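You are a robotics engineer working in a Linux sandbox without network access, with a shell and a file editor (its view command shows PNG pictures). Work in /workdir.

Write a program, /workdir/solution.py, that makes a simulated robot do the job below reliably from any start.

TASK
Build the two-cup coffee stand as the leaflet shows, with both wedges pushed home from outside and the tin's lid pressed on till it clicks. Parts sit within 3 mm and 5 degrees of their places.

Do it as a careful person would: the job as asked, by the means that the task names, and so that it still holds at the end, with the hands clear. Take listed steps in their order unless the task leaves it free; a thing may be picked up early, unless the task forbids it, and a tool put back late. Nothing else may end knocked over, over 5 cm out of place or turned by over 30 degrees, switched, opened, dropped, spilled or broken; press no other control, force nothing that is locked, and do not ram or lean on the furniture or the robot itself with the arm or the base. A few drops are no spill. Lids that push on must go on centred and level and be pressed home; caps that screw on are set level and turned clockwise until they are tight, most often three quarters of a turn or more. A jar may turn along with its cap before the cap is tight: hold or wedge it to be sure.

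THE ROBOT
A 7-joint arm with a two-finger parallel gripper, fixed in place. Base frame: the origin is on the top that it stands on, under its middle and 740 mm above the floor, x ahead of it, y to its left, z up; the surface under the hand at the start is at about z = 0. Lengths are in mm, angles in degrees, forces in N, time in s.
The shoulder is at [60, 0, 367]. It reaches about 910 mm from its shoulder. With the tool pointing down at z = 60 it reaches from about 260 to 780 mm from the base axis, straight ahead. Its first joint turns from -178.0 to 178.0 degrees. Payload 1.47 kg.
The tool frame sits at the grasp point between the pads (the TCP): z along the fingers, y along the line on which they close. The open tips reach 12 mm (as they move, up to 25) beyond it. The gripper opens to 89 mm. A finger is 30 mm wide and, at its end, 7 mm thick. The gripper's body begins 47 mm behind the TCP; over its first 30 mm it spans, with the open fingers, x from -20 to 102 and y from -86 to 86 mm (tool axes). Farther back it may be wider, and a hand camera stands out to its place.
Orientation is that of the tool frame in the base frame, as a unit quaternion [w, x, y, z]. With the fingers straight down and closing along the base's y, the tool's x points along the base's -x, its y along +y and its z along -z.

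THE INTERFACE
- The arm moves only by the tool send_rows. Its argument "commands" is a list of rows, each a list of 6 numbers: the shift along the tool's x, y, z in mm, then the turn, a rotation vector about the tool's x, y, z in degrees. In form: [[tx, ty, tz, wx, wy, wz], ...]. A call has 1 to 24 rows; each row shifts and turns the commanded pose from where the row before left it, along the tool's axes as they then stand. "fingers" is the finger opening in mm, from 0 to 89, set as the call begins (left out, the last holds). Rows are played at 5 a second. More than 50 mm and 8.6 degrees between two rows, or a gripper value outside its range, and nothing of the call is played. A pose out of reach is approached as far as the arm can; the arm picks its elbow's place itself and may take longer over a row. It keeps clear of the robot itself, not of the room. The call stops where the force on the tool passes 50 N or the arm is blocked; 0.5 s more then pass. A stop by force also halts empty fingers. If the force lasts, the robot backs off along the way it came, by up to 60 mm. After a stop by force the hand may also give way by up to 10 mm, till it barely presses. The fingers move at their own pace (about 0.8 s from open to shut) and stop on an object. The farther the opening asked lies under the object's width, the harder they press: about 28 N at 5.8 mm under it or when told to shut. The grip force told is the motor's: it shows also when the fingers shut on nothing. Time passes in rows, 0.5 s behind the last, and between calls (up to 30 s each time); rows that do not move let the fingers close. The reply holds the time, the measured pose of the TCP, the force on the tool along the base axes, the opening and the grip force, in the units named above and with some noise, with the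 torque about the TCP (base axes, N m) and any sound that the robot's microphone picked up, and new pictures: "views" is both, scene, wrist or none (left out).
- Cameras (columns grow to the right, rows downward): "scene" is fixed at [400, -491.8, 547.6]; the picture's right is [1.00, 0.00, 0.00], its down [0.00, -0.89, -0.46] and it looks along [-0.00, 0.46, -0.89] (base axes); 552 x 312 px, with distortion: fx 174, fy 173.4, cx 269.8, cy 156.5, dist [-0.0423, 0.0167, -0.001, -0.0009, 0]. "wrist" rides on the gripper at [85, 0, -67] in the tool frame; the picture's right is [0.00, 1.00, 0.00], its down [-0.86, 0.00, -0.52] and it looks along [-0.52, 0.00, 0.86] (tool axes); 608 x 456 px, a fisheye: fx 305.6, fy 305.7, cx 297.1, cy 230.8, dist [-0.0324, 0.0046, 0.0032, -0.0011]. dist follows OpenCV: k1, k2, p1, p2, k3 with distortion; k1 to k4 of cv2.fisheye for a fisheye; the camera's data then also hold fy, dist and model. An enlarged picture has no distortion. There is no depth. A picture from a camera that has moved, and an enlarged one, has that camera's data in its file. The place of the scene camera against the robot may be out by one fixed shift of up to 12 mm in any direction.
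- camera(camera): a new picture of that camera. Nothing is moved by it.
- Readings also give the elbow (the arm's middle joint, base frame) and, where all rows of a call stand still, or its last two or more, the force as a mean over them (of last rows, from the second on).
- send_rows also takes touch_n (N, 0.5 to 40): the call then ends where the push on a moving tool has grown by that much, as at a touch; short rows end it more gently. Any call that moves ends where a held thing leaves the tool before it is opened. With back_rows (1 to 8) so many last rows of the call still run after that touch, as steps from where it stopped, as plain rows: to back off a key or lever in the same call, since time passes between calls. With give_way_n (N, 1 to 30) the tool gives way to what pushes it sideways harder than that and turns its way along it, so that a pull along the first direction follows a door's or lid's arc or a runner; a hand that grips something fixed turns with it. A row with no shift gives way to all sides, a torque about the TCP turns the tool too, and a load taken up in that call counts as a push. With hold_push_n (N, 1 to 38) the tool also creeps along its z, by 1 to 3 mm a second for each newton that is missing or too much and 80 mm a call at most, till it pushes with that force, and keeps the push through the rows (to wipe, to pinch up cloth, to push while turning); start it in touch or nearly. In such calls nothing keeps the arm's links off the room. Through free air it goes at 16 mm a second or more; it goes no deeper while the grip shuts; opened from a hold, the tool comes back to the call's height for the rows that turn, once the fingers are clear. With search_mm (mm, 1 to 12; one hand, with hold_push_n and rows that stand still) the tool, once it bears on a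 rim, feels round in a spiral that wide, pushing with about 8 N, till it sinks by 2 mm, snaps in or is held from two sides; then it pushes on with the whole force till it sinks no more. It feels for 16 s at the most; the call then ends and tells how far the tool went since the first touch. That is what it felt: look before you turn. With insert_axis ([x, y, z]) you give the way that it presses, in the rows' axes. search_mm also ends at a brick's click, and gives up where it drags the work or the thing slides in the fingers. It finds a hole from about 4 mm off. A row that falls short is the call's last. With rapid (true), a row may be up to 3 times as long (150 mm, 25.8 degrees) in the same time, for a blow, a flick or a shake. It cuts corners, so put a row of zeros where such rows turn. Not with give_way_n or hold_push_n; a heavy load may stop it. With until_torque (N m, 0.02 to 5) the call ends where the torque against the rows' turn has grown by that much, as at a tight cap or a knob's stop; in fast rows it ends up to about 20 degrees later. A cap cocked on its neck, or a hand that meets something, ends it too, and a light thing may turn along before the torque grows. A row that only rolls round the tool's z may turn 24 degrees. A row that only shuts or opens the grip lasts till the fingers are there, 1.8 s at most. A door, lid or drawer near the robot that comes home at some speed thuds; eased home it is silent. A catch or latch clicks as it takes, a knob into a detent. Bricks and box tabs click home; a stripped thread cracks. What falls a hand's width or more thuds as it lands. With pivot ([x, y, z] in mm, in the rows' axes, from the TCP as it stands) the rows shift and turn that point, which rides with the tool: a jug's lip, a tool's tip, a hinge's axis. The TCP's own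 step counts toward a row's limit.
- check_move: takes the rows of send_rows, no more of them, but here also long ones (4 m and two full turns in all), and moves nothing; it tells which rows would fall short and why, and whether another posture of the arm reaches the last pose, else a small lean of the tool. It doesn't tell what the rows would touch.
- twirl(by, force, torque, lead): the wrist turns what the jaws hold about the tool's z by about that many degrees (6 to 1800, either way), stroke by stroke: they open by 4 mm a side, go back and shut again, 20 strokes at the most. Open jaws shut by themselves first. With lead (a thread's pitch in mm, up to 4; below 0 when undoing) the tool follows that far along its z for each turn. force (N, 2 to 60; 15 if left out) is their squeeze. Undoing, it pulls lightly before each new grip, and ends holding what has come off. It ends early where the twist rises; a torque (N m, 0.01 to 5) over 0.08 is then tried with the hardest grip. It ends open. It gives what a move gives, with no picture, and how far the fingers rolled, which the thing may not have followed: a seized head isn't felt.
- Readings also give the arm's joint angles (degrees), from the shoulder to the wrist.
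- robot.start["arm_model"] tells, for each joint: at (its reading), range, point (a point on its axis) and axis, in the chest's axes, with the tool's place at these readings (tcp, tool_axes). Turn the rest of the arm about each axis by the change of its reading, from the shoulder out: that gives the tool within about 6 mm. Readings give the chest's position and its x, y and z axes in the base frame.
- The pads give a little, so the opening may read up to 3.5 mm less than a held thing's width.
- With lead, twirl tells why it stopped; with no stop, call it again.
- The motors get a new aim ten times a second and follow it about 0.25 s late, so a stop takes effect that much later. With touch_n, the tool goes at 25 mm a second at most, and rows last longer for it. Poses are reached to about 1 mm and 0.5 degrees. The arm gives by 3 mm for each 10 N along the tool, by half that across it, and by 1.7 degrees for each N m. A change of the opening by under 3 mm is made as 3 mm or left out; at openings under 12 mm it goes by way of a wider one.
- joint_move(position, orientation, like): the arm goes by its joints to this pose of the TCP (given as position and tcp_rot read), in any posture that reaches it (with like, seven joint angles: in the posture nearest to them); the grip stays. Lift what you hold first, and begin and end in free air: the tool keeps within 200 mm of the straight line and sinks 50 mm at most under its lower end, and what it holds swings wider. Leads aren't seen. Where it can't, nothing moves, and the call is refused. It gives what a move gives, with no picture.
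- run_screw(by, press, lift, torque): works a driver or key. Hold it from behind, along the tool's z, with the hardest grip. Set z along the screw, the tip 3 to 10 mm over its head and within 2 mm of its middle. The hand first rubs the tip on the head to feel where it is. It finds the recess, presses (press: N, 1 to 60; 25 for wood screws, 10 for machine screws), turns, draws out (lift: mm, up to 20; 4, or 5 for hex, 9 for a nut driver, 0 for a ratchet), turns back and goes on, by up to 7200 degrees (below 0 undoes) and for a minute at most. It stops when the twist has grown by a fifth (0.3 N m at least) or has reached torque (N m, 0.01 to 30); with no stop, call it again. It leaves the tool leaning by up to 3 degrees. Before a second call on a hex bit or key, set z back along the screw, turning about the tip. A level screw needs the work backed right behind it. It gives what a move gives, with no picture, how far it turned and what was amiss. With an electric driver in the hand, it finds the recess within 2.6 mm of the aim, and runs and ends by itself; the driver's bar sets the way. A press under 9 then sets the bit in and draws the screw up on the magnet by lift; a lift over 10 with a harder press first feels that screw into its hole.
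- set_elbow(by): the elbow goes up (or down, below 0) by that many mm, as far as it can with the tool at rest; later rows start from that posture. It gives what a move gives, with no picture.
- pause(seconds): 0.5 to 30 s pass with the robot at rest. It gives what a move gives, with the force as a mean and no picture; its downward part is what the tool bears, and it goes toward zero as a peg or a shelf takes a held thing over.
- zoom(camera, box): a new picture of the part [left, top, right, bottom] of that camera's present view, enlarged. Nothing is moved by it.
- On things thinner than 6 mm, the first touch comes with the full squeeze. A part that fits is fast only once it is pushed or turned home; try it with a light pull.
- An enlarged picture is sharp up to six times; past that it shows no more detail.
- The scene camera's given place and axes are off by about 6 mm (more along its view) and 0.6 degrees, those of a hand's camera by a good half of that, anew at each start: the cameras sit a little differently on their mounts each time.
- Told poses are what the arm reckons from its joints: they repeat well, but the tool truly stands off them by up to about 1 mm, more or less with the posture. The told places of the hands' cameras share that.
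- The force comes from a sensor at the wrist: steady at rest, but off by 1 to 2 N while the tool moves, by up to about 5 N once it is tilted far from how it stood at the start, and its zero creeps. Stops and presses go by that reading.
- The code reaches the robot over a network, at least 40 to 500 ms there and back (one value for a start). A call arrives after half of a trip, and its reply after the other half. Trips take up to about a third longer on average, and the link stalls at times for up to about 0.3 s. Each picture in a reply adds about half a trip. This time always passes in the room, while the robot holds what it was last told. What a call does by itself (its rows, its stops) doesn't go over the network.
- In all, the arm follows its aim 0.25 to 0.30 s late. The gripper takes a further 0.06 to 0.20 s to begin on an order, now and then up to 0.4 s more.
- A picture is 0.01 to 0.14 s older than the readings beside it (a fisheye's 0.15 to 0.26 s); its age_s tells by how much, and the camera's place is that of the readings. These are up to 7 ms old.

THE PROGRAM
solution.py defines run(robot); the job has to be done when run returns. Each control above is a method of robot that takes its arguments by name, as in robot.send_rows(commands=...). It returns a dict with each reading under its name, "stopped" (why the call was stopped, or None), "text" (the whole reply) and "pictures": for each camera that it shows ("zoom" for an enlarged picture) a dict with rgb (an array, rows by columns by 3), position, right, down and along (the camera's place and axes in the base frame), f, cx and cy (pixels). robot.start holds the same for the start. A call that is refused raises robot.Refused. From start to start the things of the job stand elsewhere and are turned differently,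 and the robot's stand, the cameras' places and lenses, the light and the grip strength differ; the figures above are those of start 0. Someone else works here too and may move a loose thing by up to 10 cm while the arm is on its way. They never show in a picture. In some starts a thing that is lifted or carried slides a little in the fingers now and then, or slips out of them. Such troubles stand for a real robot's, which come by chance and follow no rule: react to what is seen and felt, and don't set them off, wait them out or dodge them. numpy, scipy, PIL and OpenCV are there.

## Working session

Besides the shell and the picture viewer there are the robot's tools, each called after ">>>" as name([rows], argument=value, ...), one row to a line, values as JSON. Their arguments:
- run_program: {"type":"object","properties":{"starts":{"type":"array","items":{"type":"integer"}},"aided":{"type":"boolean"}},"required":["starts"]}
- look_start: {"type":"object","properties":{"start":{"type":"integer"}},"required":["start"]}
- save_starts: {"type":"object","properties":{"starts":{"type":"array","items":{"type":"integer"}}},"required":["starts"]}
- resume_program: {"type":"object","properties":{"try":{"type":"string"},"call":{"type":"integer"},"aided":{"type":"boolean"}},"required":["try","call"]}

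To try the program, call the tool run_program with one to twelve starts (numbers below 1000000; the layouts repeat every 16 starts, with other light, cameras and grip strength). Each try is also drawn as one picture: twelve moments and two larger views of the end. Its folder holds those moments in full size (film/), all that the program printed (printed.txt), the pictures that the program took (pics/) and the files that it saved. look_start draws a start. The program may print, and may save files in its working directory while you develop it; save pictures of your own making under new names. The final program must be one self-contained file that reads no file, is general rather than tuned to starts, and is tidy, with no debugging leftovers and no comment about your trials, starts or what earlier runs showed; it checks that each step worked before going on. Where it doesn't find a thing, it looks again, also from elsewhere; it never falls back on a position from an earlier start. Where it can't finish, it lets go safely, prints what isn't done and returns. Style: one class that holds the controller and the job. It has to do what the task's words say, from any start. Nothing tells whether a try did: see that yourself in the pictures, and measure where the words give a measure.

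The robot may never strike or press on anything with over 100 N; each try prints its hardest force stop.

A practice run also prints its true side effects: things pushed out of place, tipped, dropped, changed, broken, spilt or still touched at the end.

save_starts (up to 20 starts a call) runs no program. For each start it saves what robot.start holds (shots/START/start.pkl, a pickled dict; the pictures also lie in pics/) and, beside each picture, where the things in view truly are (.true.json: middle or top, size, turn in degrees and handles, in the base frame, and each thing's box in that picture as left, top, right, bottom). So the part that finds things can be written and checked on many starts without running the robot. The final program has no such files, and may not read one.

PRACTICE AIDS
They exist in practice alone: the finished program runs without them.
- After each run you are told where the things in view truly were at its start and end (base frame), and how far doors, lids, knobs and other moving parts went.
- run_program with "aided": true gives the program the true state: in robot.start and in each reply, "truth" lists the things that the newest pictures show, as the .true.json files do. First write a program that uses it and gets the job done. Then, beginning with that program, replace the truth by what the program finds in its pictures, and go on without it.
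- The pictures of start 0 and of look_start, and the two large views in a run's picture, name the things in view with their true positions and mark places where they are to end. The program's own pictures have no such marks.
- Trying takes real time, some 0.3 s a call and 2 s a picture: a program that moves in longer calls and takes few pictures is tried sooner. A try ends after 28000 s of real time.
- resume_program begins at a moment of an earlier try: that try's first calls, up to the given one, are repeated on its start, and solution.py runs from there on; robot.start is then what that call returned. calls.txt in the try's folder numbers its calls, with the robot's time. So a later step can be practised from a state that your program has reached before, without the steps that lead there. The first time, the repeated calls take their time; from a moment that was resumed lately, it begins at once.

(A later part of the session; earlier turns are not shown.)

```bash
cd /workdir; cat src/b_vision.py src/b2_colour.py
```

```text
# ---------------------------------------------------------------- pictures

def camera_pose(picture):
    T = np.eye(4)
    T[:3, :3] = Rotation.from_matrix(np.c_[picture["right"], picture["down"], picture["along"]]).as_matrix()
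    T[:3, 3] = picture["position"]
    return T


def project(lens, camera, points):
    """The pixels of points, through the fisheye or in an enlarged picture."""
    local = (np.asarray(points, float) - camera[:3, 3]) @ camera[:3, :3]
    flat, depth = local[..., :2], local[..., 2:]
    if lens.get("model") == "fisheye":
        angle = np.arctan2(norm(flat, axis=-1, keepdims=True), depth)
        flat = unit(flat) * angle * np.polyval([*lens["dist"][::-1], 1], angle ** 2)
    else:
        flat = flat / np.maximum(depth, 1)
    return flat * [lens["f"], lens.get("fy", lens["f"])] + [lens["cx"], lens["cy"]]


def inside(view, pixels, border=5):
    return ((pixels > border) & (pixels < np.array(view.rgb.shape[1::-1]) - 1 - border)).all(-1)


def sample(image, pixels):
    pixels = pixels.astype(np.float32)
    return cv2.remap(image, pixels[..., 0], pixels[..., 1], cv2.INTER_LINEAR, borderMode=cv2.BORDER_REPLICATE)


def outline(shape, T, view, blockers):
    """The edge points of a shape that the view shows, and the directions across and along the edges."""
    eye = apply(inv(T), view.camera[:3, 3])
    sight = unit(eye - shape.points)
    facing, other = (sight * shape.face).sum(1), (sight * shape.other_face).sum(1)
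    crease = (facing > 0) & (other > 0) & ((shape.face * shape.other_face).sum(1) < 0.6)
    across = np.cross(shape.along, sight)
    seen = np.flatnonzero(np.where(shape.rim, facing > 0.05, (facing * other < 0) | crease)
                          & (norm(across, axis=1) > 0.2) & (apply(T, shape.points)[:, 2] > -0.5)
                          & inside(view, project(view.lens, view.camera, apply(T, shape.points))))
    for planes in shape.planes:
        seen = seen[~hidden(shape.points[seen], eye, planes, -0.15)]
    for blocker, B, margin in blockers:
        points, eye = apply(inv(B) @ T, shape.points[seen]), apply(inv(B), view.camera[:3, 3])
        near = np.flatnonzero(norm(np.cross(unit(points - eye), blocker.middle - eye), axis=1) < blocker.radius + margin)
        covered = np.zeros(len(seen), bool)
        for planes in blocker.planes if len(near) else ():
            covered[near] |= hidden(points[near], eye, planes, margin)
        seen = seen[~covered]
    return shape.points[seen], unit(across[seen]), shape.along[seen]


def levers(points, across, frame):
    """How far each edge point goes across its edge, for a unit of each of a frame's six ways to move."""
    return np.hstack([across @ frame[:3, :3], np.radians(np.cross(points - frame[:3, 3], across)) @ frame[:3, :3]])


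def edge_offsets(view, points, across, along, doubt):
    """How far across each edge point the likeliest edge of the picture lies, and how strong that is."""
    step = 0.1
    offsets = np.arange(-2.5 * doubt - 0.5, 2.5 * doubt + 0.51, step)
    lines = points[:, None] + offsets[:, None] * across[:, None]
    colours = np.mean([sample(view.log, project(view.lens, view.camera, lines + side * along[:, None]))
                       for side in (-0.5, 0, 0.5)], axis=0)
    blur = max(0.12, 0.7 * np.median(norm(points - view.camera[:3, 3], axis=1)) / view.lens["f"]) / step
    slope = gaussian_filter1d(colours, blur, axis=1, order=1) * blur * 2.5
    light = slope.mean(2)
    strength = np.sqrt(light ** 2 + 3 * ((slope - light[..., None]) ** 2).sum(2))
    middle = strength[:, 1:-1]
    peak = (middle > strength[:, :-2]) & (middle >= strength[:, 2:]) & (middle > 0.025)
    score = peak * middle / (middle + 0.1) * np.exp(-0.5 * (offsets[1:-1] / doubt) ** 2)
    best = score.argmax(1) + 1
    before, top, after = (strength[np.arange(len(best)), best + i] for i in (-1, 0, 1))
    between_steps = np.clip(0.5 * (before - after) / (before - 2 * top + after - 1e-9), -0.5, 0.5)
    return offsets[best] + step * between_steps, top * peak.any(1)


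def evenly(slopes):
    """Weights for edge points, so that the few which alone pin a way to move count for more."""
    leverage = (slopes @ inv(slopes.T @ slopes + 0.1 * np.eye(slopes.shape[1])) * slopes).sum(1)
    return 0.5 / len(slopes) + 0.5 * leverage / leverage.sum()


def edge_maps(view, pixel_size):
    """For eight directions, how clear an edge runs across it near each pixel; and the maps' scale."""
    scale = min(1.0, pixel_size / 0.5)
    image = cv2.GaussianBlur(cv2.resize(view.log, None, fx=scale, fy=scale, interpolation=cv2.INTER_AREA), (0, 0), 0.8)
    light = image.mean(2, keepdims=True)
    image = np.dstack([light, 1.7 * (image - light)])
    dx, dy = cv2.Sobel(image, -1, 1, 0) / 3, cv2.Sobel(image, -1, 0, 1) / 3
    slopes = [norm(np.float32(np.cos(a)) * dx + np.float32(np.sin(a)) * dy, axis=2) for a in np.arange(8) * np.pi / 8]
    maps = []
    for i in range(8):
        strength = np.maximum(slopes[i] - slopes[(i + 4) % 8] - 0.015, 0)
        maps.append(cv2.GaussianBlur(cv2.dilate(strength / (strength + 0.07), np.ones((3, 3))), (0, 0), 1))
    return np.array(maps), scale


# ---------------------------------------------------------------- colours

def grid(xs, ys, z):
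    return np.array([(x, y, z) for x in xs for y in ys], float)


def border(x0, x1, y0, y1, z):
    return np.vstack([grid(np.linspace(x0, x1, 2 + int(x1 - x0) // 10), (y0, y1), z),
                      grid((x0, x1), np.linspace(y0, y1, 2 + int(y1 - y0) // 10), z)])


def discs(radii, z, middles=((0, 0),)):
    return np.vstack([ring(radius, z, x, y, 24) for radius in radii for x, y in middles])


CELL = 2.5
CELLS = np.stack(np.meshgrid(np.arange(-150, 750, CELL), np.arange(-900, 700, CELL), indexing="ij"), -1)
RESTS_AT = {"base": BASE_TOP, "full parts rack": 12, "full sock rack": 110}
SOCK_HOLES = ((0, -43), (0, 43))
COLOURS = {"dish": "white", "cup": "blue", "tin": "red", "scoop": "yellow", "lid": "yellow", "upright": "red",
           "rail": "green", "board": "red", "wedge": "yellow", "crest": "yellow", "collar": "yellow", "sock": "white"}

# How a kind looks from above: a colour, how much it counts for or against the kind, and level points to test it at.
LOOKS = {
    "base": [("red", 0.5, border(-63, 63, -160, 160, BASE_TOP)), ("red", 0.4, border(-30, 0, -120, 120, BASE_TOP)),
             ("red", -0.8, border(-72, 72, -170, 170, BASE_TOP)),
             ("dark", 0.2, grid((14, 22, 30), (-68, -62, 132, 138), BASE_TOP))],
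    "board": [("red", 1, border(-53, 53, -125, 125, 14)), ("red", -0.7, border(-63, 63, -135, 135, 14)),
              ("red", -0.5, discs((10, 20), 14, ((-15.5, -45), (-15.5, 45))))],
    "dish": [("white", 1, discs((10, 20, 27), 8)), ("white", -1, discs((41,), 8))],
    "cup": [("blue", 0.7, discs((26.5,), 57)), ("blue", 0.4, grid((-35, -40, -45), (0,), 44)),
            ("blue", -0.6, discs((8, 16), 57)), ("blue", -0.3, grid((-39, -45), (-9, 9), 44))],
    "tin": [("red", 1, discs((25.5,), 61)), ("red", -1, discs((8, 16), 61)), ("red", -0.3, discs((34,), 61))],
    "lid": [("yellow", 1, discs((8, 16, 24), 10)), ("yellow", -1, discs((34,), 10))],
    "collar": [("yellow", 1, discs((26.5,), 21)), ("yellow", -1, discs((7, 14), 21)), ("yellow", -0.5, discs((36,), 21))],
    "wedge": [("yellow", 0.6, grid(range(2, 33, 5), (-2, 2), 8)), ("yellow", 0.4, grid((-12, -4), (-4, 4), 21)),
              ("yellow", -1.5, border(-24, 43, -15, 15, 10))],
    "full parts rack": [("green", 0.6, grid((0,), range(-120, 121, 10), 55)),
                        ("green", -0.4, grid((-14, 14), range(-120, 121, 10), 55)),
                        ("green", -0.3, grid((0,), (-140, -134, 134, 140), 55)),
                        ("yellow", 0.3, grid((70,), range(-70, -9, 10), 55)), ("yellow", 0.2, border(15, 95, -135, -5, 21))],
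    "full sock rack": [("white", 0.6, discs((23,), 114, SOCK_HOLES)), ("white", -0.6, discs((8, 34), 114, SOCK_HOLES)),
                       ("yellow", 0.3, border(-30, 30, -95, 95, 110)),
                       ("yellow", 0.2, grid(range(-75, -44, 6), (-43, 43), 119))],
}


def colour_maps(rgb):
    """How much each pixel of a whole picture has of each colour, judged against the table's grey."""
    image = np.log(rgb.astype(np.float32) + 8)
    middle = image[20:300:4, 100:-100:4].reshape(-1, 3)
    greyest = middle[np.ptp(middle, axis=1) - 0.3 * np.minimum(middle[:, 1], 4.6) < -1.05]
    image -= np.median(greyest if len(greyest) else middle, axis=0)
    light = image[..., 1]
    red, blue = image[..., 0] - light, image[..., 2] - light
    hue, strength = np.degrees(np.arctan2(blue, red)), np.hypot(red, blue)

    def rising(value, low, high):
        return np.clip((value - low) / (high - low), 0, 1)

    def tint(middle, width, full):
        return np.exp(-(wrap(hue - middle) / width) ** 4) * rising(strength, 0.4 * full, full)

    return {"red": tint(-12, 25, 0.35), "yellow": tint(-65, 20, 0.3), "blue": tint(110, 40, 0.18),
            "green": tint(-165, 30, 0.3), "dark": rising(-light, 0.9, 1.4),
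            "white": tint(-30, 45, 0.045) * rising(light, -0.05, 0.15) * rising(-strength, -0.32, -0.22)}


def open_pixels(view, things):
    """Where a whole picture shows neither the hand nor one of the things."""
    def paint_out(shape, T):
        for piece in shape.pieces:
            pixels = project(view.lens, view.camera, apply(T, piece))
            cv2.fillConvexPoly(mask, cv2.convexHull(pixels.round().astype(np.int32)), 0)

    mask = np.zeros(view.rgb.shape[:2], np.float32)
    cv2.circle(mask, (round(view.lens["cx"]), round(view.lens["cy"])), round(0.96 * view.lens["f"]), 1, -1)
    paint_out(hand_shape(round(view.width), False), view.tool)
    mask = cv2.erode(mask, np.ones((15, 15)))
    for thing in things:
        paint_out(thing.shape, thing.T)
    return mask


def colour_layer(views, masks, colour, z):
    """How much of a colour the views show at a height over each cell of the table; steep views count most."""
    points, total, weights = np.dstack([CELLS, np.full(CELLS.shape[:2], z)]), 0, 0
    for view, mask in zip(views, masks):
        pixels = project(view.lens, view.camera, points)
        weight = sample(mask, pixels) * inside(view, pixels, 2) * unit(view.camera[:3, 3] - points)[..., 2] ** 6
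        total, weights = total + weight * sample(view.colours[colour], pixels), weights + weight
    return (total / (weights + 0.01)).astype(np.float32)


def likely_poses(kind, views, known):
    """Where whole pictures show the colours of a kind, apart from the known things; the likeliest pose first."""
    masks = [open_pixels(view, known) for view in views]
    looks = [(colour_layer(views, masks, colour, points[0, 2]), weight, points) for colour, weight, points in LOOKS[kind]]
    half = int(max(norm(points[:, :2], axis=1).max() for _, _, points in looks) / CELL) + 1

    def score_map(yaw):
        scores = 0
        for layer, weight, points in looks:
            kernel = np.zeros((2 * half + 1, 2 * half + 1), np.float32)
            cells = np.round(apply(pose(yaw=yaw), points)[:, :2] / CELL).astype(int) + half
            np.add.at(kernel, tuple(cells.T), weight / len(points))
            scores = scores + cv2.filter2D(layer, -1, kernel, borderType=cv2.BORDER_CONSTANT)
        return scores

    def misfit(place):
        T = pose(*(place[:2] - CELLS[0, 0]), yaw=place[2])
        return -sum(weight * sample(layer, apply(T, points)[None, :, 1::-1] / CELL).mean() for layer, weight, points in looks)

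    best, yaws = np.zeros((2, *CELLS.shape[:2]))
    for yaw in (0,) if kind in ROUND else range(0, 360, 6 if half > 40 else 12):
        scores = score_map(yaw)
        yaws[scores > best] = yaw
        best = np.maximum(best, scores)
    for _ in range(4):
        cell = np.unravel_index(best.argmax(), best.shape)
        if best[cell] < 0.45:
            return
        place = np.r_[CELLS[cell], yaws[cell]]
        best[norm(CELLS - place[:2], axis=2) < 0.7 * CELL * half] = 0
        place = minimize(misfit, place, method="Nelder-Mead",
                         options={"initial_simplex": place + 2 * np.eye(4, 3, -1), "xatol": 0.2, "fatol": 1e-3}).x
        yield pose(*place[:2], RESTS_AT.get(kind, 0), place[2])


def patches(kind, views, known):
    """Where whole pictures show a patch of a kind's colour that is no known thing, on the table or on a flat thing."""
    shape, found = SHAPES[kind], []
    height = min(apply(rest, shape.middle)[2] for rest in rests(kind))
    for support in [None] + [thing for thing in known if thing.kind in ("base", "board", "parts rack", "sock rack")]:
        level = highest(support.shape, support.T) if support else 0
        masks = [open_pixels(view, [thing for thing in known if highest(thing.shape, thing.T) > level + 1]) for view in views]
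        layer = np.uint8(colour_layer(views, masks, COLOURS[kind], level + height) > 0.4)
        layer = cv2.morphologyEx(cv2.morphologyEx(layer, cv2.MORPH_OPEN, np.ones((2, 2))), cv2.MORPH_CLOSE, np.ones((5, 5)))
        count, labels = cv2.connectedComponents(layer)
        for label in range(1, count):
            cells = CELLS[labels == label]
            middle, radius = cv2.minEnclosingCircle(cells.astype(np.float32))
            point = np.r_[middle, level]
            borne = not support or depth_outside(apply(inv(support.T), [point - [0, 0, 2]]), support.shape.planes[0]) < 0
            if borne and len(cells) * CELL ** 2 > 4 * shape.radius and 0.3 < radius / shape.radius < 1.6:
                found.append((point, height))
    return found
```

```bash
cd /workdir; cat src/c_class.py
```

```text
class CoffeeStand:
    """The controller and the job."""

    def __init__(self, robot):
        self.robot = robot
        model = robot.start["arm_model"]
        chest = np.array(robot.start["chest position"], float)
        self.arm = Record(axes=unit(np.array(model["axis"], float)), points=np.array(model["point"]) + chest,
                          at=np.array(model["at"]), limits=np.array(model["range"]), tool=pose(*(model["tcp"] + chest)))
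        self.arm.tool[:3, :3] = Rotation.from_matrix(np.array(model["tool_axes"]).T).as_matrix()
        self.sounds = []
        self.note(robot.start)
        self.aim = self.tool
        self.fisheye = robot.start["pictures"]["wrist"]
        self.mount = inv(self.tool) @ camera_pose(self.fisheye)
        self.calibrated = False
        self.camera_error = np.zeros(6)
        self.surroundings = [self.thing("robot", pose())]
        self.things = []
        self.base = None
        self.clutter = 260
        self.held = None

    @staticmethod
    def thing(kind, T):
        """A thing at the pose T. Its place is told from the base; its seat is where it was put in, so many times."""
        return Record(kind=kind, shape=SHAPES[kind], T=T, place=None, seat=None, tries=0)

    # ------------------------------------------------------------ the arm's reach

    def forward(self, joints):
        """The tool's pose at these joint angles, and a point on each joint's axis and its direction."""
        T, points, axes = np.eye(4), [], []
        turns = Rotation.from_rotvec(self.arm.axes * (joints - self.arm.at)[:, None], degrees=True).as_matrix()
        for axis, point, turn in zip(self.arm.axes, self.arm.points, turns):
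            points.append(apply(T, point))
            axes.append(T[:3, :3] @ axis)
            link = np.eye(4)
            link[:3, :3], link[:3, 3] = turn, point - turn @ point
            T = T @ link
        return T @ self.arm.tool, np.array(points), np.array(axes)

    def posture(self, T):
        """Joint angles for a pose, with the elbow up and room left at every joint; None where there are none."""
        low, high = self.arm.limits.T
        wrist = apply(T, [0, 0, -247]) - SHOULDER
        bearing = np.degrees(np.arctan2(wrist[1], wrist[0]))
        joints = np.array([bearing, 0, 0, 125, 0, 45, wrap(bearing + 90 - yaw_of(T @ pose(yaw=90)) + 180)])
        joints = np.clip(joints, low + 10, high - 10)
        for _ in range(40):
            tool, points, axes = self.forward(joints)
            error = np.r_[T[:3, 3] - tool[:3, 3], 3.5 * untwist(T @ inv(tool))[3:]]
            jacobian = np.radians(np.vstack([np.cross(axes, tool[:3, 3] - points).T, 200 * axes.T]))
            wish = np.array([*joints[:2], 0, *joints[3:6], np.clip(joints[6], low[6] + 25, high[6] - 25)])
            weight = np.where(wish != joints, 0.01, 0)
            step = np.linalg.solve(jacobian.T @ jacobian + np.diag(weight + 0.004),
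                                   jacobian.T @ error + weight * (wish - joints))
            joints = np.clip(joints + step * min(1, 20 / np.abs(step).max()), low, high)
            if np.abs(step).max() < 0.2:
                break
        roomy = (np.minimum(joints - low, high - joints) > [10, 10, 10, 6, 60, 10, 12]).all()
        unfolded = norm((points[5] - SHOULDER)[:2]) > 145 and joints[3] > 44
        return joints if roomy and unfolded and norm(error) < 2 else None

    def within_reach(self, T):
        """The pose, moved to or from the shoulder as far as the arm needs."""
        outward = unit((T[:3, 3] - SHOULDER) * [1, 1, 0])
        if norm((T[:3, 3] - SHOULDER)[:2]) > 450:
            outward = -outward
        for way in range(0, 200, 15):
            if self.posture(shifted(T, way * outward)) is not None:
                return shifted(T, way * outward)
        return None

    def room(self, shape, T, others, enough=25):
        """The least gap between a shape and the other things."""
        for other in self.surroundings + others:
            enough = gap(shape, T, other.shape, other.T, enough)
        return enough

    def others(self, part):
        return [thing for thing in self.things if thing is not part]

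    # ------------------------------------------------------------ moves

    def note(self, reply):
        w, x, y, z = reply["tcp_rot"]
        self.tool = pose(*reply["position"])
        self.tool[:3, :3] = Rotation.from_quat([x, y, z, w]).as_matrix()
        self.width = reply["gripper_width"]
        self.force = np.array(reply["force"], float)
        self.reply = reply
        self.sounds.append(reply.get("heard"))

    def send(self, rows, **options):
        self.note(self.robot.send_rows(commands=rows, **options))
        self.carry_along()

    def carry_along(self):
        """Keeps the held part's pose up to date, and notices when it has left the fingers."""
        if self.held:
            self.held.part.T = self.tool @ self.held.T
            if self.width < self.held.width - max(2.5, 0.3 * self.held.width):
                part = self.held.part
                part.T, self.held, self.aim = self.held.origin, None, self.tool
                raise RuntimeError(f"the {part.kind} slipped out of the fingers")

    def move(self, goal, touch=None, pace=40):
        """Moves straight to the goal, with touch only till the push has grown by so much. True if it got there."""
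        start, rows = self.aim, rows_along(self.aim, goal, pace) + [[0.0] * 6]
        for first in range(0, len(rows), 24):
            self.send(rows[first:first + 24], **({"touch_n": touch} if touch else {}))
            if self.reply["stopped"] or norm(self.tool[:3, 3] - goal[:3, 3]) > 6 and first + 24 >= len(rows):
                way = goal[:3, 3] - start[:3, 3]
                self.aim = between(start, goal, np.clip((self.tool - start)[:3, 3] @ way / (way @ way + 1e-9), 0, 1))
                if norm((self.aim - self.tool)[:3, 3]) > 3:
                    self.aim = self.tool
                return False
        self.aim = goal
        return True

    def go(self, goal, touch=None, pace=40):
        """A move through what should be free air."""
        start = self.aim
        if goal is None:
            raise RuntimeError("a pose is out of reach")
        if not self.move(goal, touch, pace):
            reason = self.reply["stopped"] or "out of reach"
            self.move(shifted(self.aim, 15 * unit((start - goal)[:3, 3])))
            raise RuntimeError(f"a move ended early: {reason}")

    def feasible(self, rows):
        return "fall short" not in self.robot.check_move(commands=rows)["text"]

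    def fingers(self, opening):
        self.send([[0.0] * 6] * 2, fingers=float(np.clip(opening, 0, 89)))

    def hang(self, T):
        """How far the hand and what it holds reach below the TCP."""
        points = hand_shape(20).corners
        if self.held:
            points = np.vstack([points, apply(self.held.T, self.held.part.shape.corners)])
        return T[2, 3] - apply(T, points)[:, 2].min()

    def travel(self, goal):
        """Goes to a pose in free air, over everything that stands near the way."""
        if goal is None:
            raise RuntimeError("a pose is out of reach")
        start, way, height = self.aim[:2, 3], (goal - self.aim)[:2, 3], self.clutter
        for thing in self.others(self.held and self.held.part):
            middle = apply(thing.T, thing.shape.middle)[:2]
            nearest = start + way * np.clip((middle - start) @ way / (way @ way + 1e-9), 0, 1)
            if norm(middle - nearest) < 170 + thing.shape.radius:
                height = max(height, highest(thing.shape, thing.T))
        height += 35 + max(self.hang(self.aim), self.hang(goal))
        up, over = (self.within_reach(raised(T, max(0, height - T[2, 3]))) for T in (self.aim, goal))
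        if up is not None and up[2, 3] > self.aim[2, 3] + 1:
            self.go(up)
        self.swing(over)
        if norm(over - goal) > 0.01:
            self.go(goal)

    def swing(self, goal, tries=2):
        """Goes by the joints; where the arm finds no way, in two halves."""
        joints = None if goal is None else self.posture(goal)
        if joints is None:
            raise RuntimeError("a pose is out of reach")
        x, y, z, w = Rotation.from_matrix(goal[:3, :3]).as_quat()
        try:
            self.note(self.robot.joint_move(position=goal[:3, 3].tolist(), orientation=[w, x, y, z], like=joints.tolist()))
        except self.robot.Refused as refusal:
            if norm((goal - self.aim)[:3, 3]) < 250 and self.feasible(rows_along(self.aim, goal, 150)):
                self.go(goal, pace=30)
                return
            if not tries:
                raise RuntimeError(f"the arm finds no way: {refusal}") from None
            half = self.forward((joints + self.reply["joint angles"]) / 2)[0]
            half = self.within_reach(raised(half, max(0, min(goal[2, 3], self.aim[2, 3]) - half[2, 3])))
            if half is not None:
                self.swing(half, tries - 1)
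            self.swing(goal, tries - 1)
            return
        self.aim = self.tool if self.reply["stopped"] else goal
        self.carry_along()
        if self.reply["stopped"]:
            raise RuntimeError(f"a move ended early: {self.reply['stopped']}")

    # ------------------------------------------------------------ looking

    def snap(self, centre=None, radius=None):
        """A picture of the wrist camera: the whole, or enlarged to show so much round a point."""
        if centre is None:
            picture = self.robot.camera(camera="wrist")["pictures"]["wrist"]
        else:
            camera = self.tool @ self.mount @ twist(self.camera_error)
            height, width = self.fisheye["rgb"].shape[:2]
            half = np.clip(self.fisheye["f"] * np.arctan(radius / norm(centre - camera[:3, 3])), 30, 200)
            u, v = np.clip(project(self.fisheye, camera, centre), half, [width - 1 - half, height - 1 - half])
            corners = [int(u - half), int(v - half), int(u + half), int(v + half)]
            picture = self.robot.zoom(camera="wrist", box=corners)["pictures"]["zoom"]
        told = camera_pose(picture)
        return Record(lens=picture, rgb=picture["rgb"], log=np.log(picture["rgb"].astype(np.float32) + 25), told=told,
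                      camera=told @ twist(self.camera_error), width=self.width,
                      tool=told @ inv(self.mount) if self.calibrated else self.tool)

    def close_up(self, part, margin=8):
        return self.snap(apply(part.T, part.shape.middle), part.shape.radius + margin)

    def viewpoint(self, point, yaw, lean, distance):
        """The tool's pose that shows a point from so far, a little over the picture's middle."""
        T = pointing_down(yaw, lean)
        sight = (T @ self.mount)[:3, :3] @ [0, -0.17, 0.985]
        return shifted(T, point - distance * sight - apply(T, self.mount[:3, 3]))

    def lookout(self, point, side=0):
        """The tool's pose that has the camera high over a point, with side more to one side; None if out of reach."""
        offset = point - SHOULDER
        bearing, reach = np.degrees(np.arctan2(offset[1], offset[0])), norm(offset[:2])
        lean = np.interp(reach, [150, 450, 800], [10, -15, -40]) if not side else np.interp(reach, [500, 800], [0, -20])
        goal = self.viewpoint(point, bearing + 180 + side, lean, 330)
        for height in (260, 300, 340):
            T = self.within_reach(raised(goal, max(0, height + self.hang(goal) - goal[2, 3])))
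            if T is not None and self.room(hand_shape(89), T, [], 15) >= 15:
                return T
        return None

    def views_of(self, point, radius):
        """Enlarged pictures of what lies round a point, from two sides that show it."""
        def screened(goal):
            eye = apply(goal, self.mount[:3, 3])
            return any(hidden(apply(inv(thing.T), [point + 20 * unit(eye - point)]), apply(inv(thing.T), eye), planes, 0)[0]
                       for thing in self.surroundings + self.things for planes in thing.shape.planes)

        views, goals = [], [self.lookout(point, side) for side in (40, -40, 100, -100, 0, 150, -150)]
        for goal in sorted((goal for goal in goals if goal is not None), key=screened)[:2]:
            self.travel(goal)
            views.append(self.snap(point, radius))
        return views

    def blockers(self, part, view):
        hand = hand_shape(round(view.width + (2 if self.held else 0)), False)
        return [(hand, view.tool, 1.5)] + [(other.shape, other.T, 0.7) for other in self.others(part)]

    def fit(self, part, T, views, frame, spread, doubts=(1.5, 1, 0.7, 0.5, 0.35, 0.3), finger_views=()):
        """Moves a pose till the part's edges lie on those of the views; gives it and how well they then match.

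        The pose changes in the axes of frame, in each of its six ways by about spread at most.
        With views of the open fingers, the camera's place on the hand is fitted too.
        """
        start, change, error, calibrate = T, np.zeros(6), self.camera_error.copy(), bool(finger_views)
        stiffness = 1 / np.maximum(np.r_[spread, np.array([8, 8, 8, 1, 1, 1]) * calibrate], 1e-4) ** 2
        for turn, doubt in enumerate(doubts):
            if turn % 3 == 0:
                outlines = [(view, 1, *outline(part.shape, T, view, self.blockers(part, view))) for view in views]
                outlines += [(view, 0, *outline(FINGERTIPS, view.tool, view, [])) for view in finger_views]
            slopes, offsets, strengths, weights = [], [], [], []
            for view, moves, points, across, along in outlines:
                if len(points) < 25:
                    continue
                at = T if moves else view.tool
                points, across, along = apply(at, points), across @ at[:3, :3].T, along @ at[:3, :3].T
                offset, strength = edge_offsets(view, points, across, along, doubt)
                slopes.append(np.hstack([moves * levers(points, across, frame), -levers(points, across, view.camera)]))
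                offsets.append(offset)
                strengths.append(strength)
                weights.append(np.full(len(points), (400 if moves else 1200) / len(points)))
            if not slopes:
                return start, 0.0
            slopes, (offsets, strengths, weights) = np.vstack(slopes), map(np.concatenate, (offsets, strengths, weights))
            weights *= strengths / (strengths + 0.1) * np.exp(-0.5 * (offsets / doubt) ** 2)
            step = np.zeros(12)
            for _ in range(4):
                trust = weights / (1 + ((offsets - slopes @ step) / (0.5 * doubt)) ** 2)
                step = np.linalg.solve(slopes.T @ (slopes * trust[:, None]) + np.diag(stiffness),
                                       slopes.T @ (trust * offsets) - stiffness * np.r_[change, error * calibrate])
            change += step[:6]
            T = frame @ twist(change) @ inv(frame) @ start
            if calibrate:
                self.camera_error = error = error + step[6:]
                for view in [*views, *finger_views]:
                    view.camera = view.told @ twist(error)
        matched = np.clip(strengths / 0.045 - 1, 0, 1) * (np.abs(offsets - slopes @ step) < 0.4)
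        return T, evenly(slopes[:, [0, 1, 5]]) @ matched

    def search(self, part, view, seeds, frame, reach):
        """The likeliest few poses of a part that lies like one of the seeds, but shifted in frame's xy plane."""
        maps, scale = edge_maps(view, norm(apply(seeds[0], part.shape.middle) - view.camera[:3, 3]) / view.lens["f"])
        steps = np.arange(-reach, reach + 0.1, 1.0)
        shifts = np.stack(np.meshgrid(steps, steps), -1).reshape(-1, 2)
        blockers, found = self.blockers(part, view), []
        for T in seeds:
            points, across, _ = outline(part.shape, T, view, blockers)
            if len(points) < 25:
                continue
            every = 1 + len(points) // 200
            points, across = apply(T, points[::every]), across[::every] @ T[:3, :3].T
            pixels = project(view.lens, view.camera, points)
            normal, by_x, by_y = (project(view.lens, view.camera, points + way) - pixels
                                  for way in (across, frame[:3, 0], frame[:3, 1]))
            direction = np.round(np.arctan2(normal[:, 1], normal[:, 0]) * 8 / np.pi).astype(int) % 8
            moved = (pixels + 0.5 + shifts[:, None, :1] * by_x + shifts[:, None, 1:] * by_y) * scale
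            u, v = np.moveaxis(np.clip(moved, 0, np.array(maps.shape[:0:-1]) - 1).astype(int), -1, 0)
            scores = maps[direction, v, u] @ evenly(across @ frame[:3, :2]) - 0.03 * norm(shifts, axis=1) / reach
            for rank in range(2):
                best = scores.argmax()
                found.append((scores[best] - 0.03 * rank, shifted(T, frame[:3, :2] @ shifts[best])))
                scores[norm(shifts - shifts[best], axis=1) < 2.5] = -1
        return [T for _, T in sorted(found, key=lambda pair: -pair[0])[:min(3 + len(seeds), 12)]]

    def measure(self, part, view, reach=0, turns=(0,), spread=(3, 3, 0, 0, 0, 3), frame=None, least=0.42):
        """Updates a part's pose from a view, searching so far round it. False if its edges are not there."""
        frame = pose(*apply(part.T, part.shape.middle)) if frame is None else frame
        starts = self.search(part, view, [turned(part.T, frame, turn) for turn in turns], frame, reach) if reach else []
        fits = [self.fit(part, T, [view], frame, spread) for T in [part.T] + starts]
        T, score = max(fits, key=lambda fit: fit[1] + 0.02 * (fit is fits[0]))
        self.last_fit = Record(T=T, share=score)
        if score < least:
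            return False
        part.T = T
        return True

    def calibrate(self):
        """Finds how the camera truly sits on the hand, from views of the fingers and of the base all round."""
        base, views, finger_views = self.base, [], []
        offset = base.T[:3, 3] - SHOULDER
        bearing = np.degrees(np.arctan2(offset[1], offset[0]))
        for side, lean, distance in ((-125, -20, 330), (-50, 0, 350), (15, 20, 380), (115, -15, 340)):
            goal = self.within_reach(self.viewpoint(base.T[:3, 3], bearing + 180 + side, lean, distance))
            if goal is None:
                continue
            self.travel(goal)
            self.fingers(89)
            views += [self.snap(apply(base.T, [0, y, 0]), 112) for y in (-80, 80)]
            finger_views.append(self.snap())
        self.mount = twist(np.mean([untwist(inv(view.tool) @ view.told) for view in finger_views]
                                   + [untwist(self.mount)], axis=0))
        for view in finger_views:
            view.tool = view.told @ inv(self.mount)
        best = Record(share=0, T=base.T, error=np.zeros(6))
        for start in (pose(), pose(), pose(4, 4), pose(-4, -4), pose(4, -4), pose(-4, 4)):
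            T, share = self.fit(base, best.T @ start, views, best.T, (20, 20, 0.2, 0, 0, 5),
                                (5, 5, 4, 3, 3, 2, 2, 1.5, 1, 1, 0.7, 0.5, 0.4, 0.3, 0.3), finger_views)
            if share > best.share + 0.01:
                best = Record(share=share, T=pose(*T[:2, 3], BASE_TOP, yaw_of(T)), error=self.camera_error)
            if best.share > 0.7 and start[0, 3]:
                break
        self.last_fit = best
        self.calibrated = best.share > 0.45
        base.T, self.camera_error = best.T, best.error * self.calibrated
        return self.calibrated

    # ------------------------------------------------------------ finding

    def scan(self, points, side=0):
        """Whole pictures from over these points of the table."""
        views = []
        self.fingers(89)
        for point in points:
            goal = self.lookout(np.r_[point, 0], side)
            if goal is not None:
                self.travel(goal)
                views.append(self.snap())
                views[-1].colours = colour_maps(views[-1].rgb)
        return views

    def confirm(self, part):
        """Looks from above whether a part is about where it is thought to be, and measures it."""
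        if not self.calibrated:
            return self.calibrate()
        goal = self.lookout(apply(part.T, part.shape.middle))
        if goal is None:
            return False
        self.travel(goal)
        turns = np.array(TURNS.get(part.kind, (0, 1.5, -1.5)))
        turns = np.r_[turns, turns + 180] if part.kind == "wedge" else turns
        return self.measure(part, self.close_up(part, 22), reach=12, turns=turns, least=0.25 if part.kind in RACKS else 0.42)

    def discover(self, kind, views):
        """Finds a standing thing by its colours, in the views or else in new ones, and makes sure of it by its edges."""
        part = self.thing(kind, pose())
        self.base = self.base or part
        for side in (None, 0, 60, -60):
            views = views if side is None else self.scan(SCAN, side)
            for view in views:
                view.camera = view.told @ twist(self.camera_error)
            for part.T in likely_poses(kind, views, self.things):
                if self.confirm(part):
                    return part
        raise RuntimeError(f"the {kind} is nowhere to be seen")

    def survey(self):
        """Finds the base, the two racks with what they hold, and the loose parts."""
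        views = self.scan(SCAN)
        self.things.append(self.discover("base", views))
        for name, held in RACKS.items():
            rack = self.discover(name, views)
            self.things += [self.thing(kind, rack.T @ place) for kind, place in held]
        self.surroundings.append(self.thing("leaflet and wall", self.things[1].T))
        self.clutter = 120
        for kind in LOOSE:
            self.things.append(self.discover(kind, views))
        self.map_table()

    def map_table(self):
        """Notes where there is known to be table: among all the things, and among the small loose ones."""
        self.table, self.field = (
            np.insert(ConvexHull(np.vstack([ring(40, 0, *thing.T[:2, 3], 8)[:, :2] for thing in things])).equations, 2, 0, 1)
            for things in (self.things, [thing for thing in self.things if thing.kind in LOOSE[1:]]))

    def make_out(self, part, point, ways, reach):
        """Measures a part that lies near a point in one of these ways, each a list of poses. False if it is not there."""
        views, frame = self.views_of(point, part.shape.radius + reach + 5), pose(*point)
        best, found = 0.5, None
        for seeds in ways if len(views) == 2 else ():
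            for first, second in (views, views[::-1]):
                for start in self.search(part, first, seeds, frame, reach)[:4]:
                    T, score = self.fit(part, start, [first], frame, (3, 3, 0.7, 1, 1, 3))
                    if score > max(0.35, 2 * best - 1):
                        T, other = self.fit(part, T, [second], frame, (1, 1, 0.7, 1, 1, 1))
                        if (score + other) / 2 > best and other > 0.35:
                            best, found = (score + other) / 2, T
        self.last_fit = Record(T=found, share=best, views=views)
        part.T = part.T if found is None else found
        return found is not None

    def find_again(self, part, near, stood=True):
        """Finds a part that has fallen or been moved near a point: where it stood, in its seat, or lying anyhow."""
        for T in [part.T] * stood + ([] if part.place is None else [self.base.T @ part.place]):
            middle = apply(T, part.shape.middle)
            if norm((middle - near)[:2]) < 60 + part.shape.radius / 2 and self.make_out(part, middle, [[T]], 8):
                return
        yaws = np.linspace(0, 360, int(2 * part.shape.radius), endpoint=False)
        for points, side in ([near[:2]], 0), ([near[:2]], 70), ([near[:2]], -70), (SCAN, 0), (SCAN, 60), (SCAN, -60):
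            found = patches(part.kind, self.scan(points, side), self.others(part))
            for point, height in sorted(found, key=lambda patch: norm((patch[0] - near)[:2]))[:4]:
                ways = [[pose(*point, yaw) @ rest for yaw in (yaws[:1] if part.kind in ROUND and abs(rest[2, 2]) > 0.99 else yaws)]
                        for rest in rests(part.kind)]
                if self.make_out(part, point + [0, 0, height], ways, 22):
                    return
        raise RuntimeError(f"the {part.kind} is nowhere to be seen")
```

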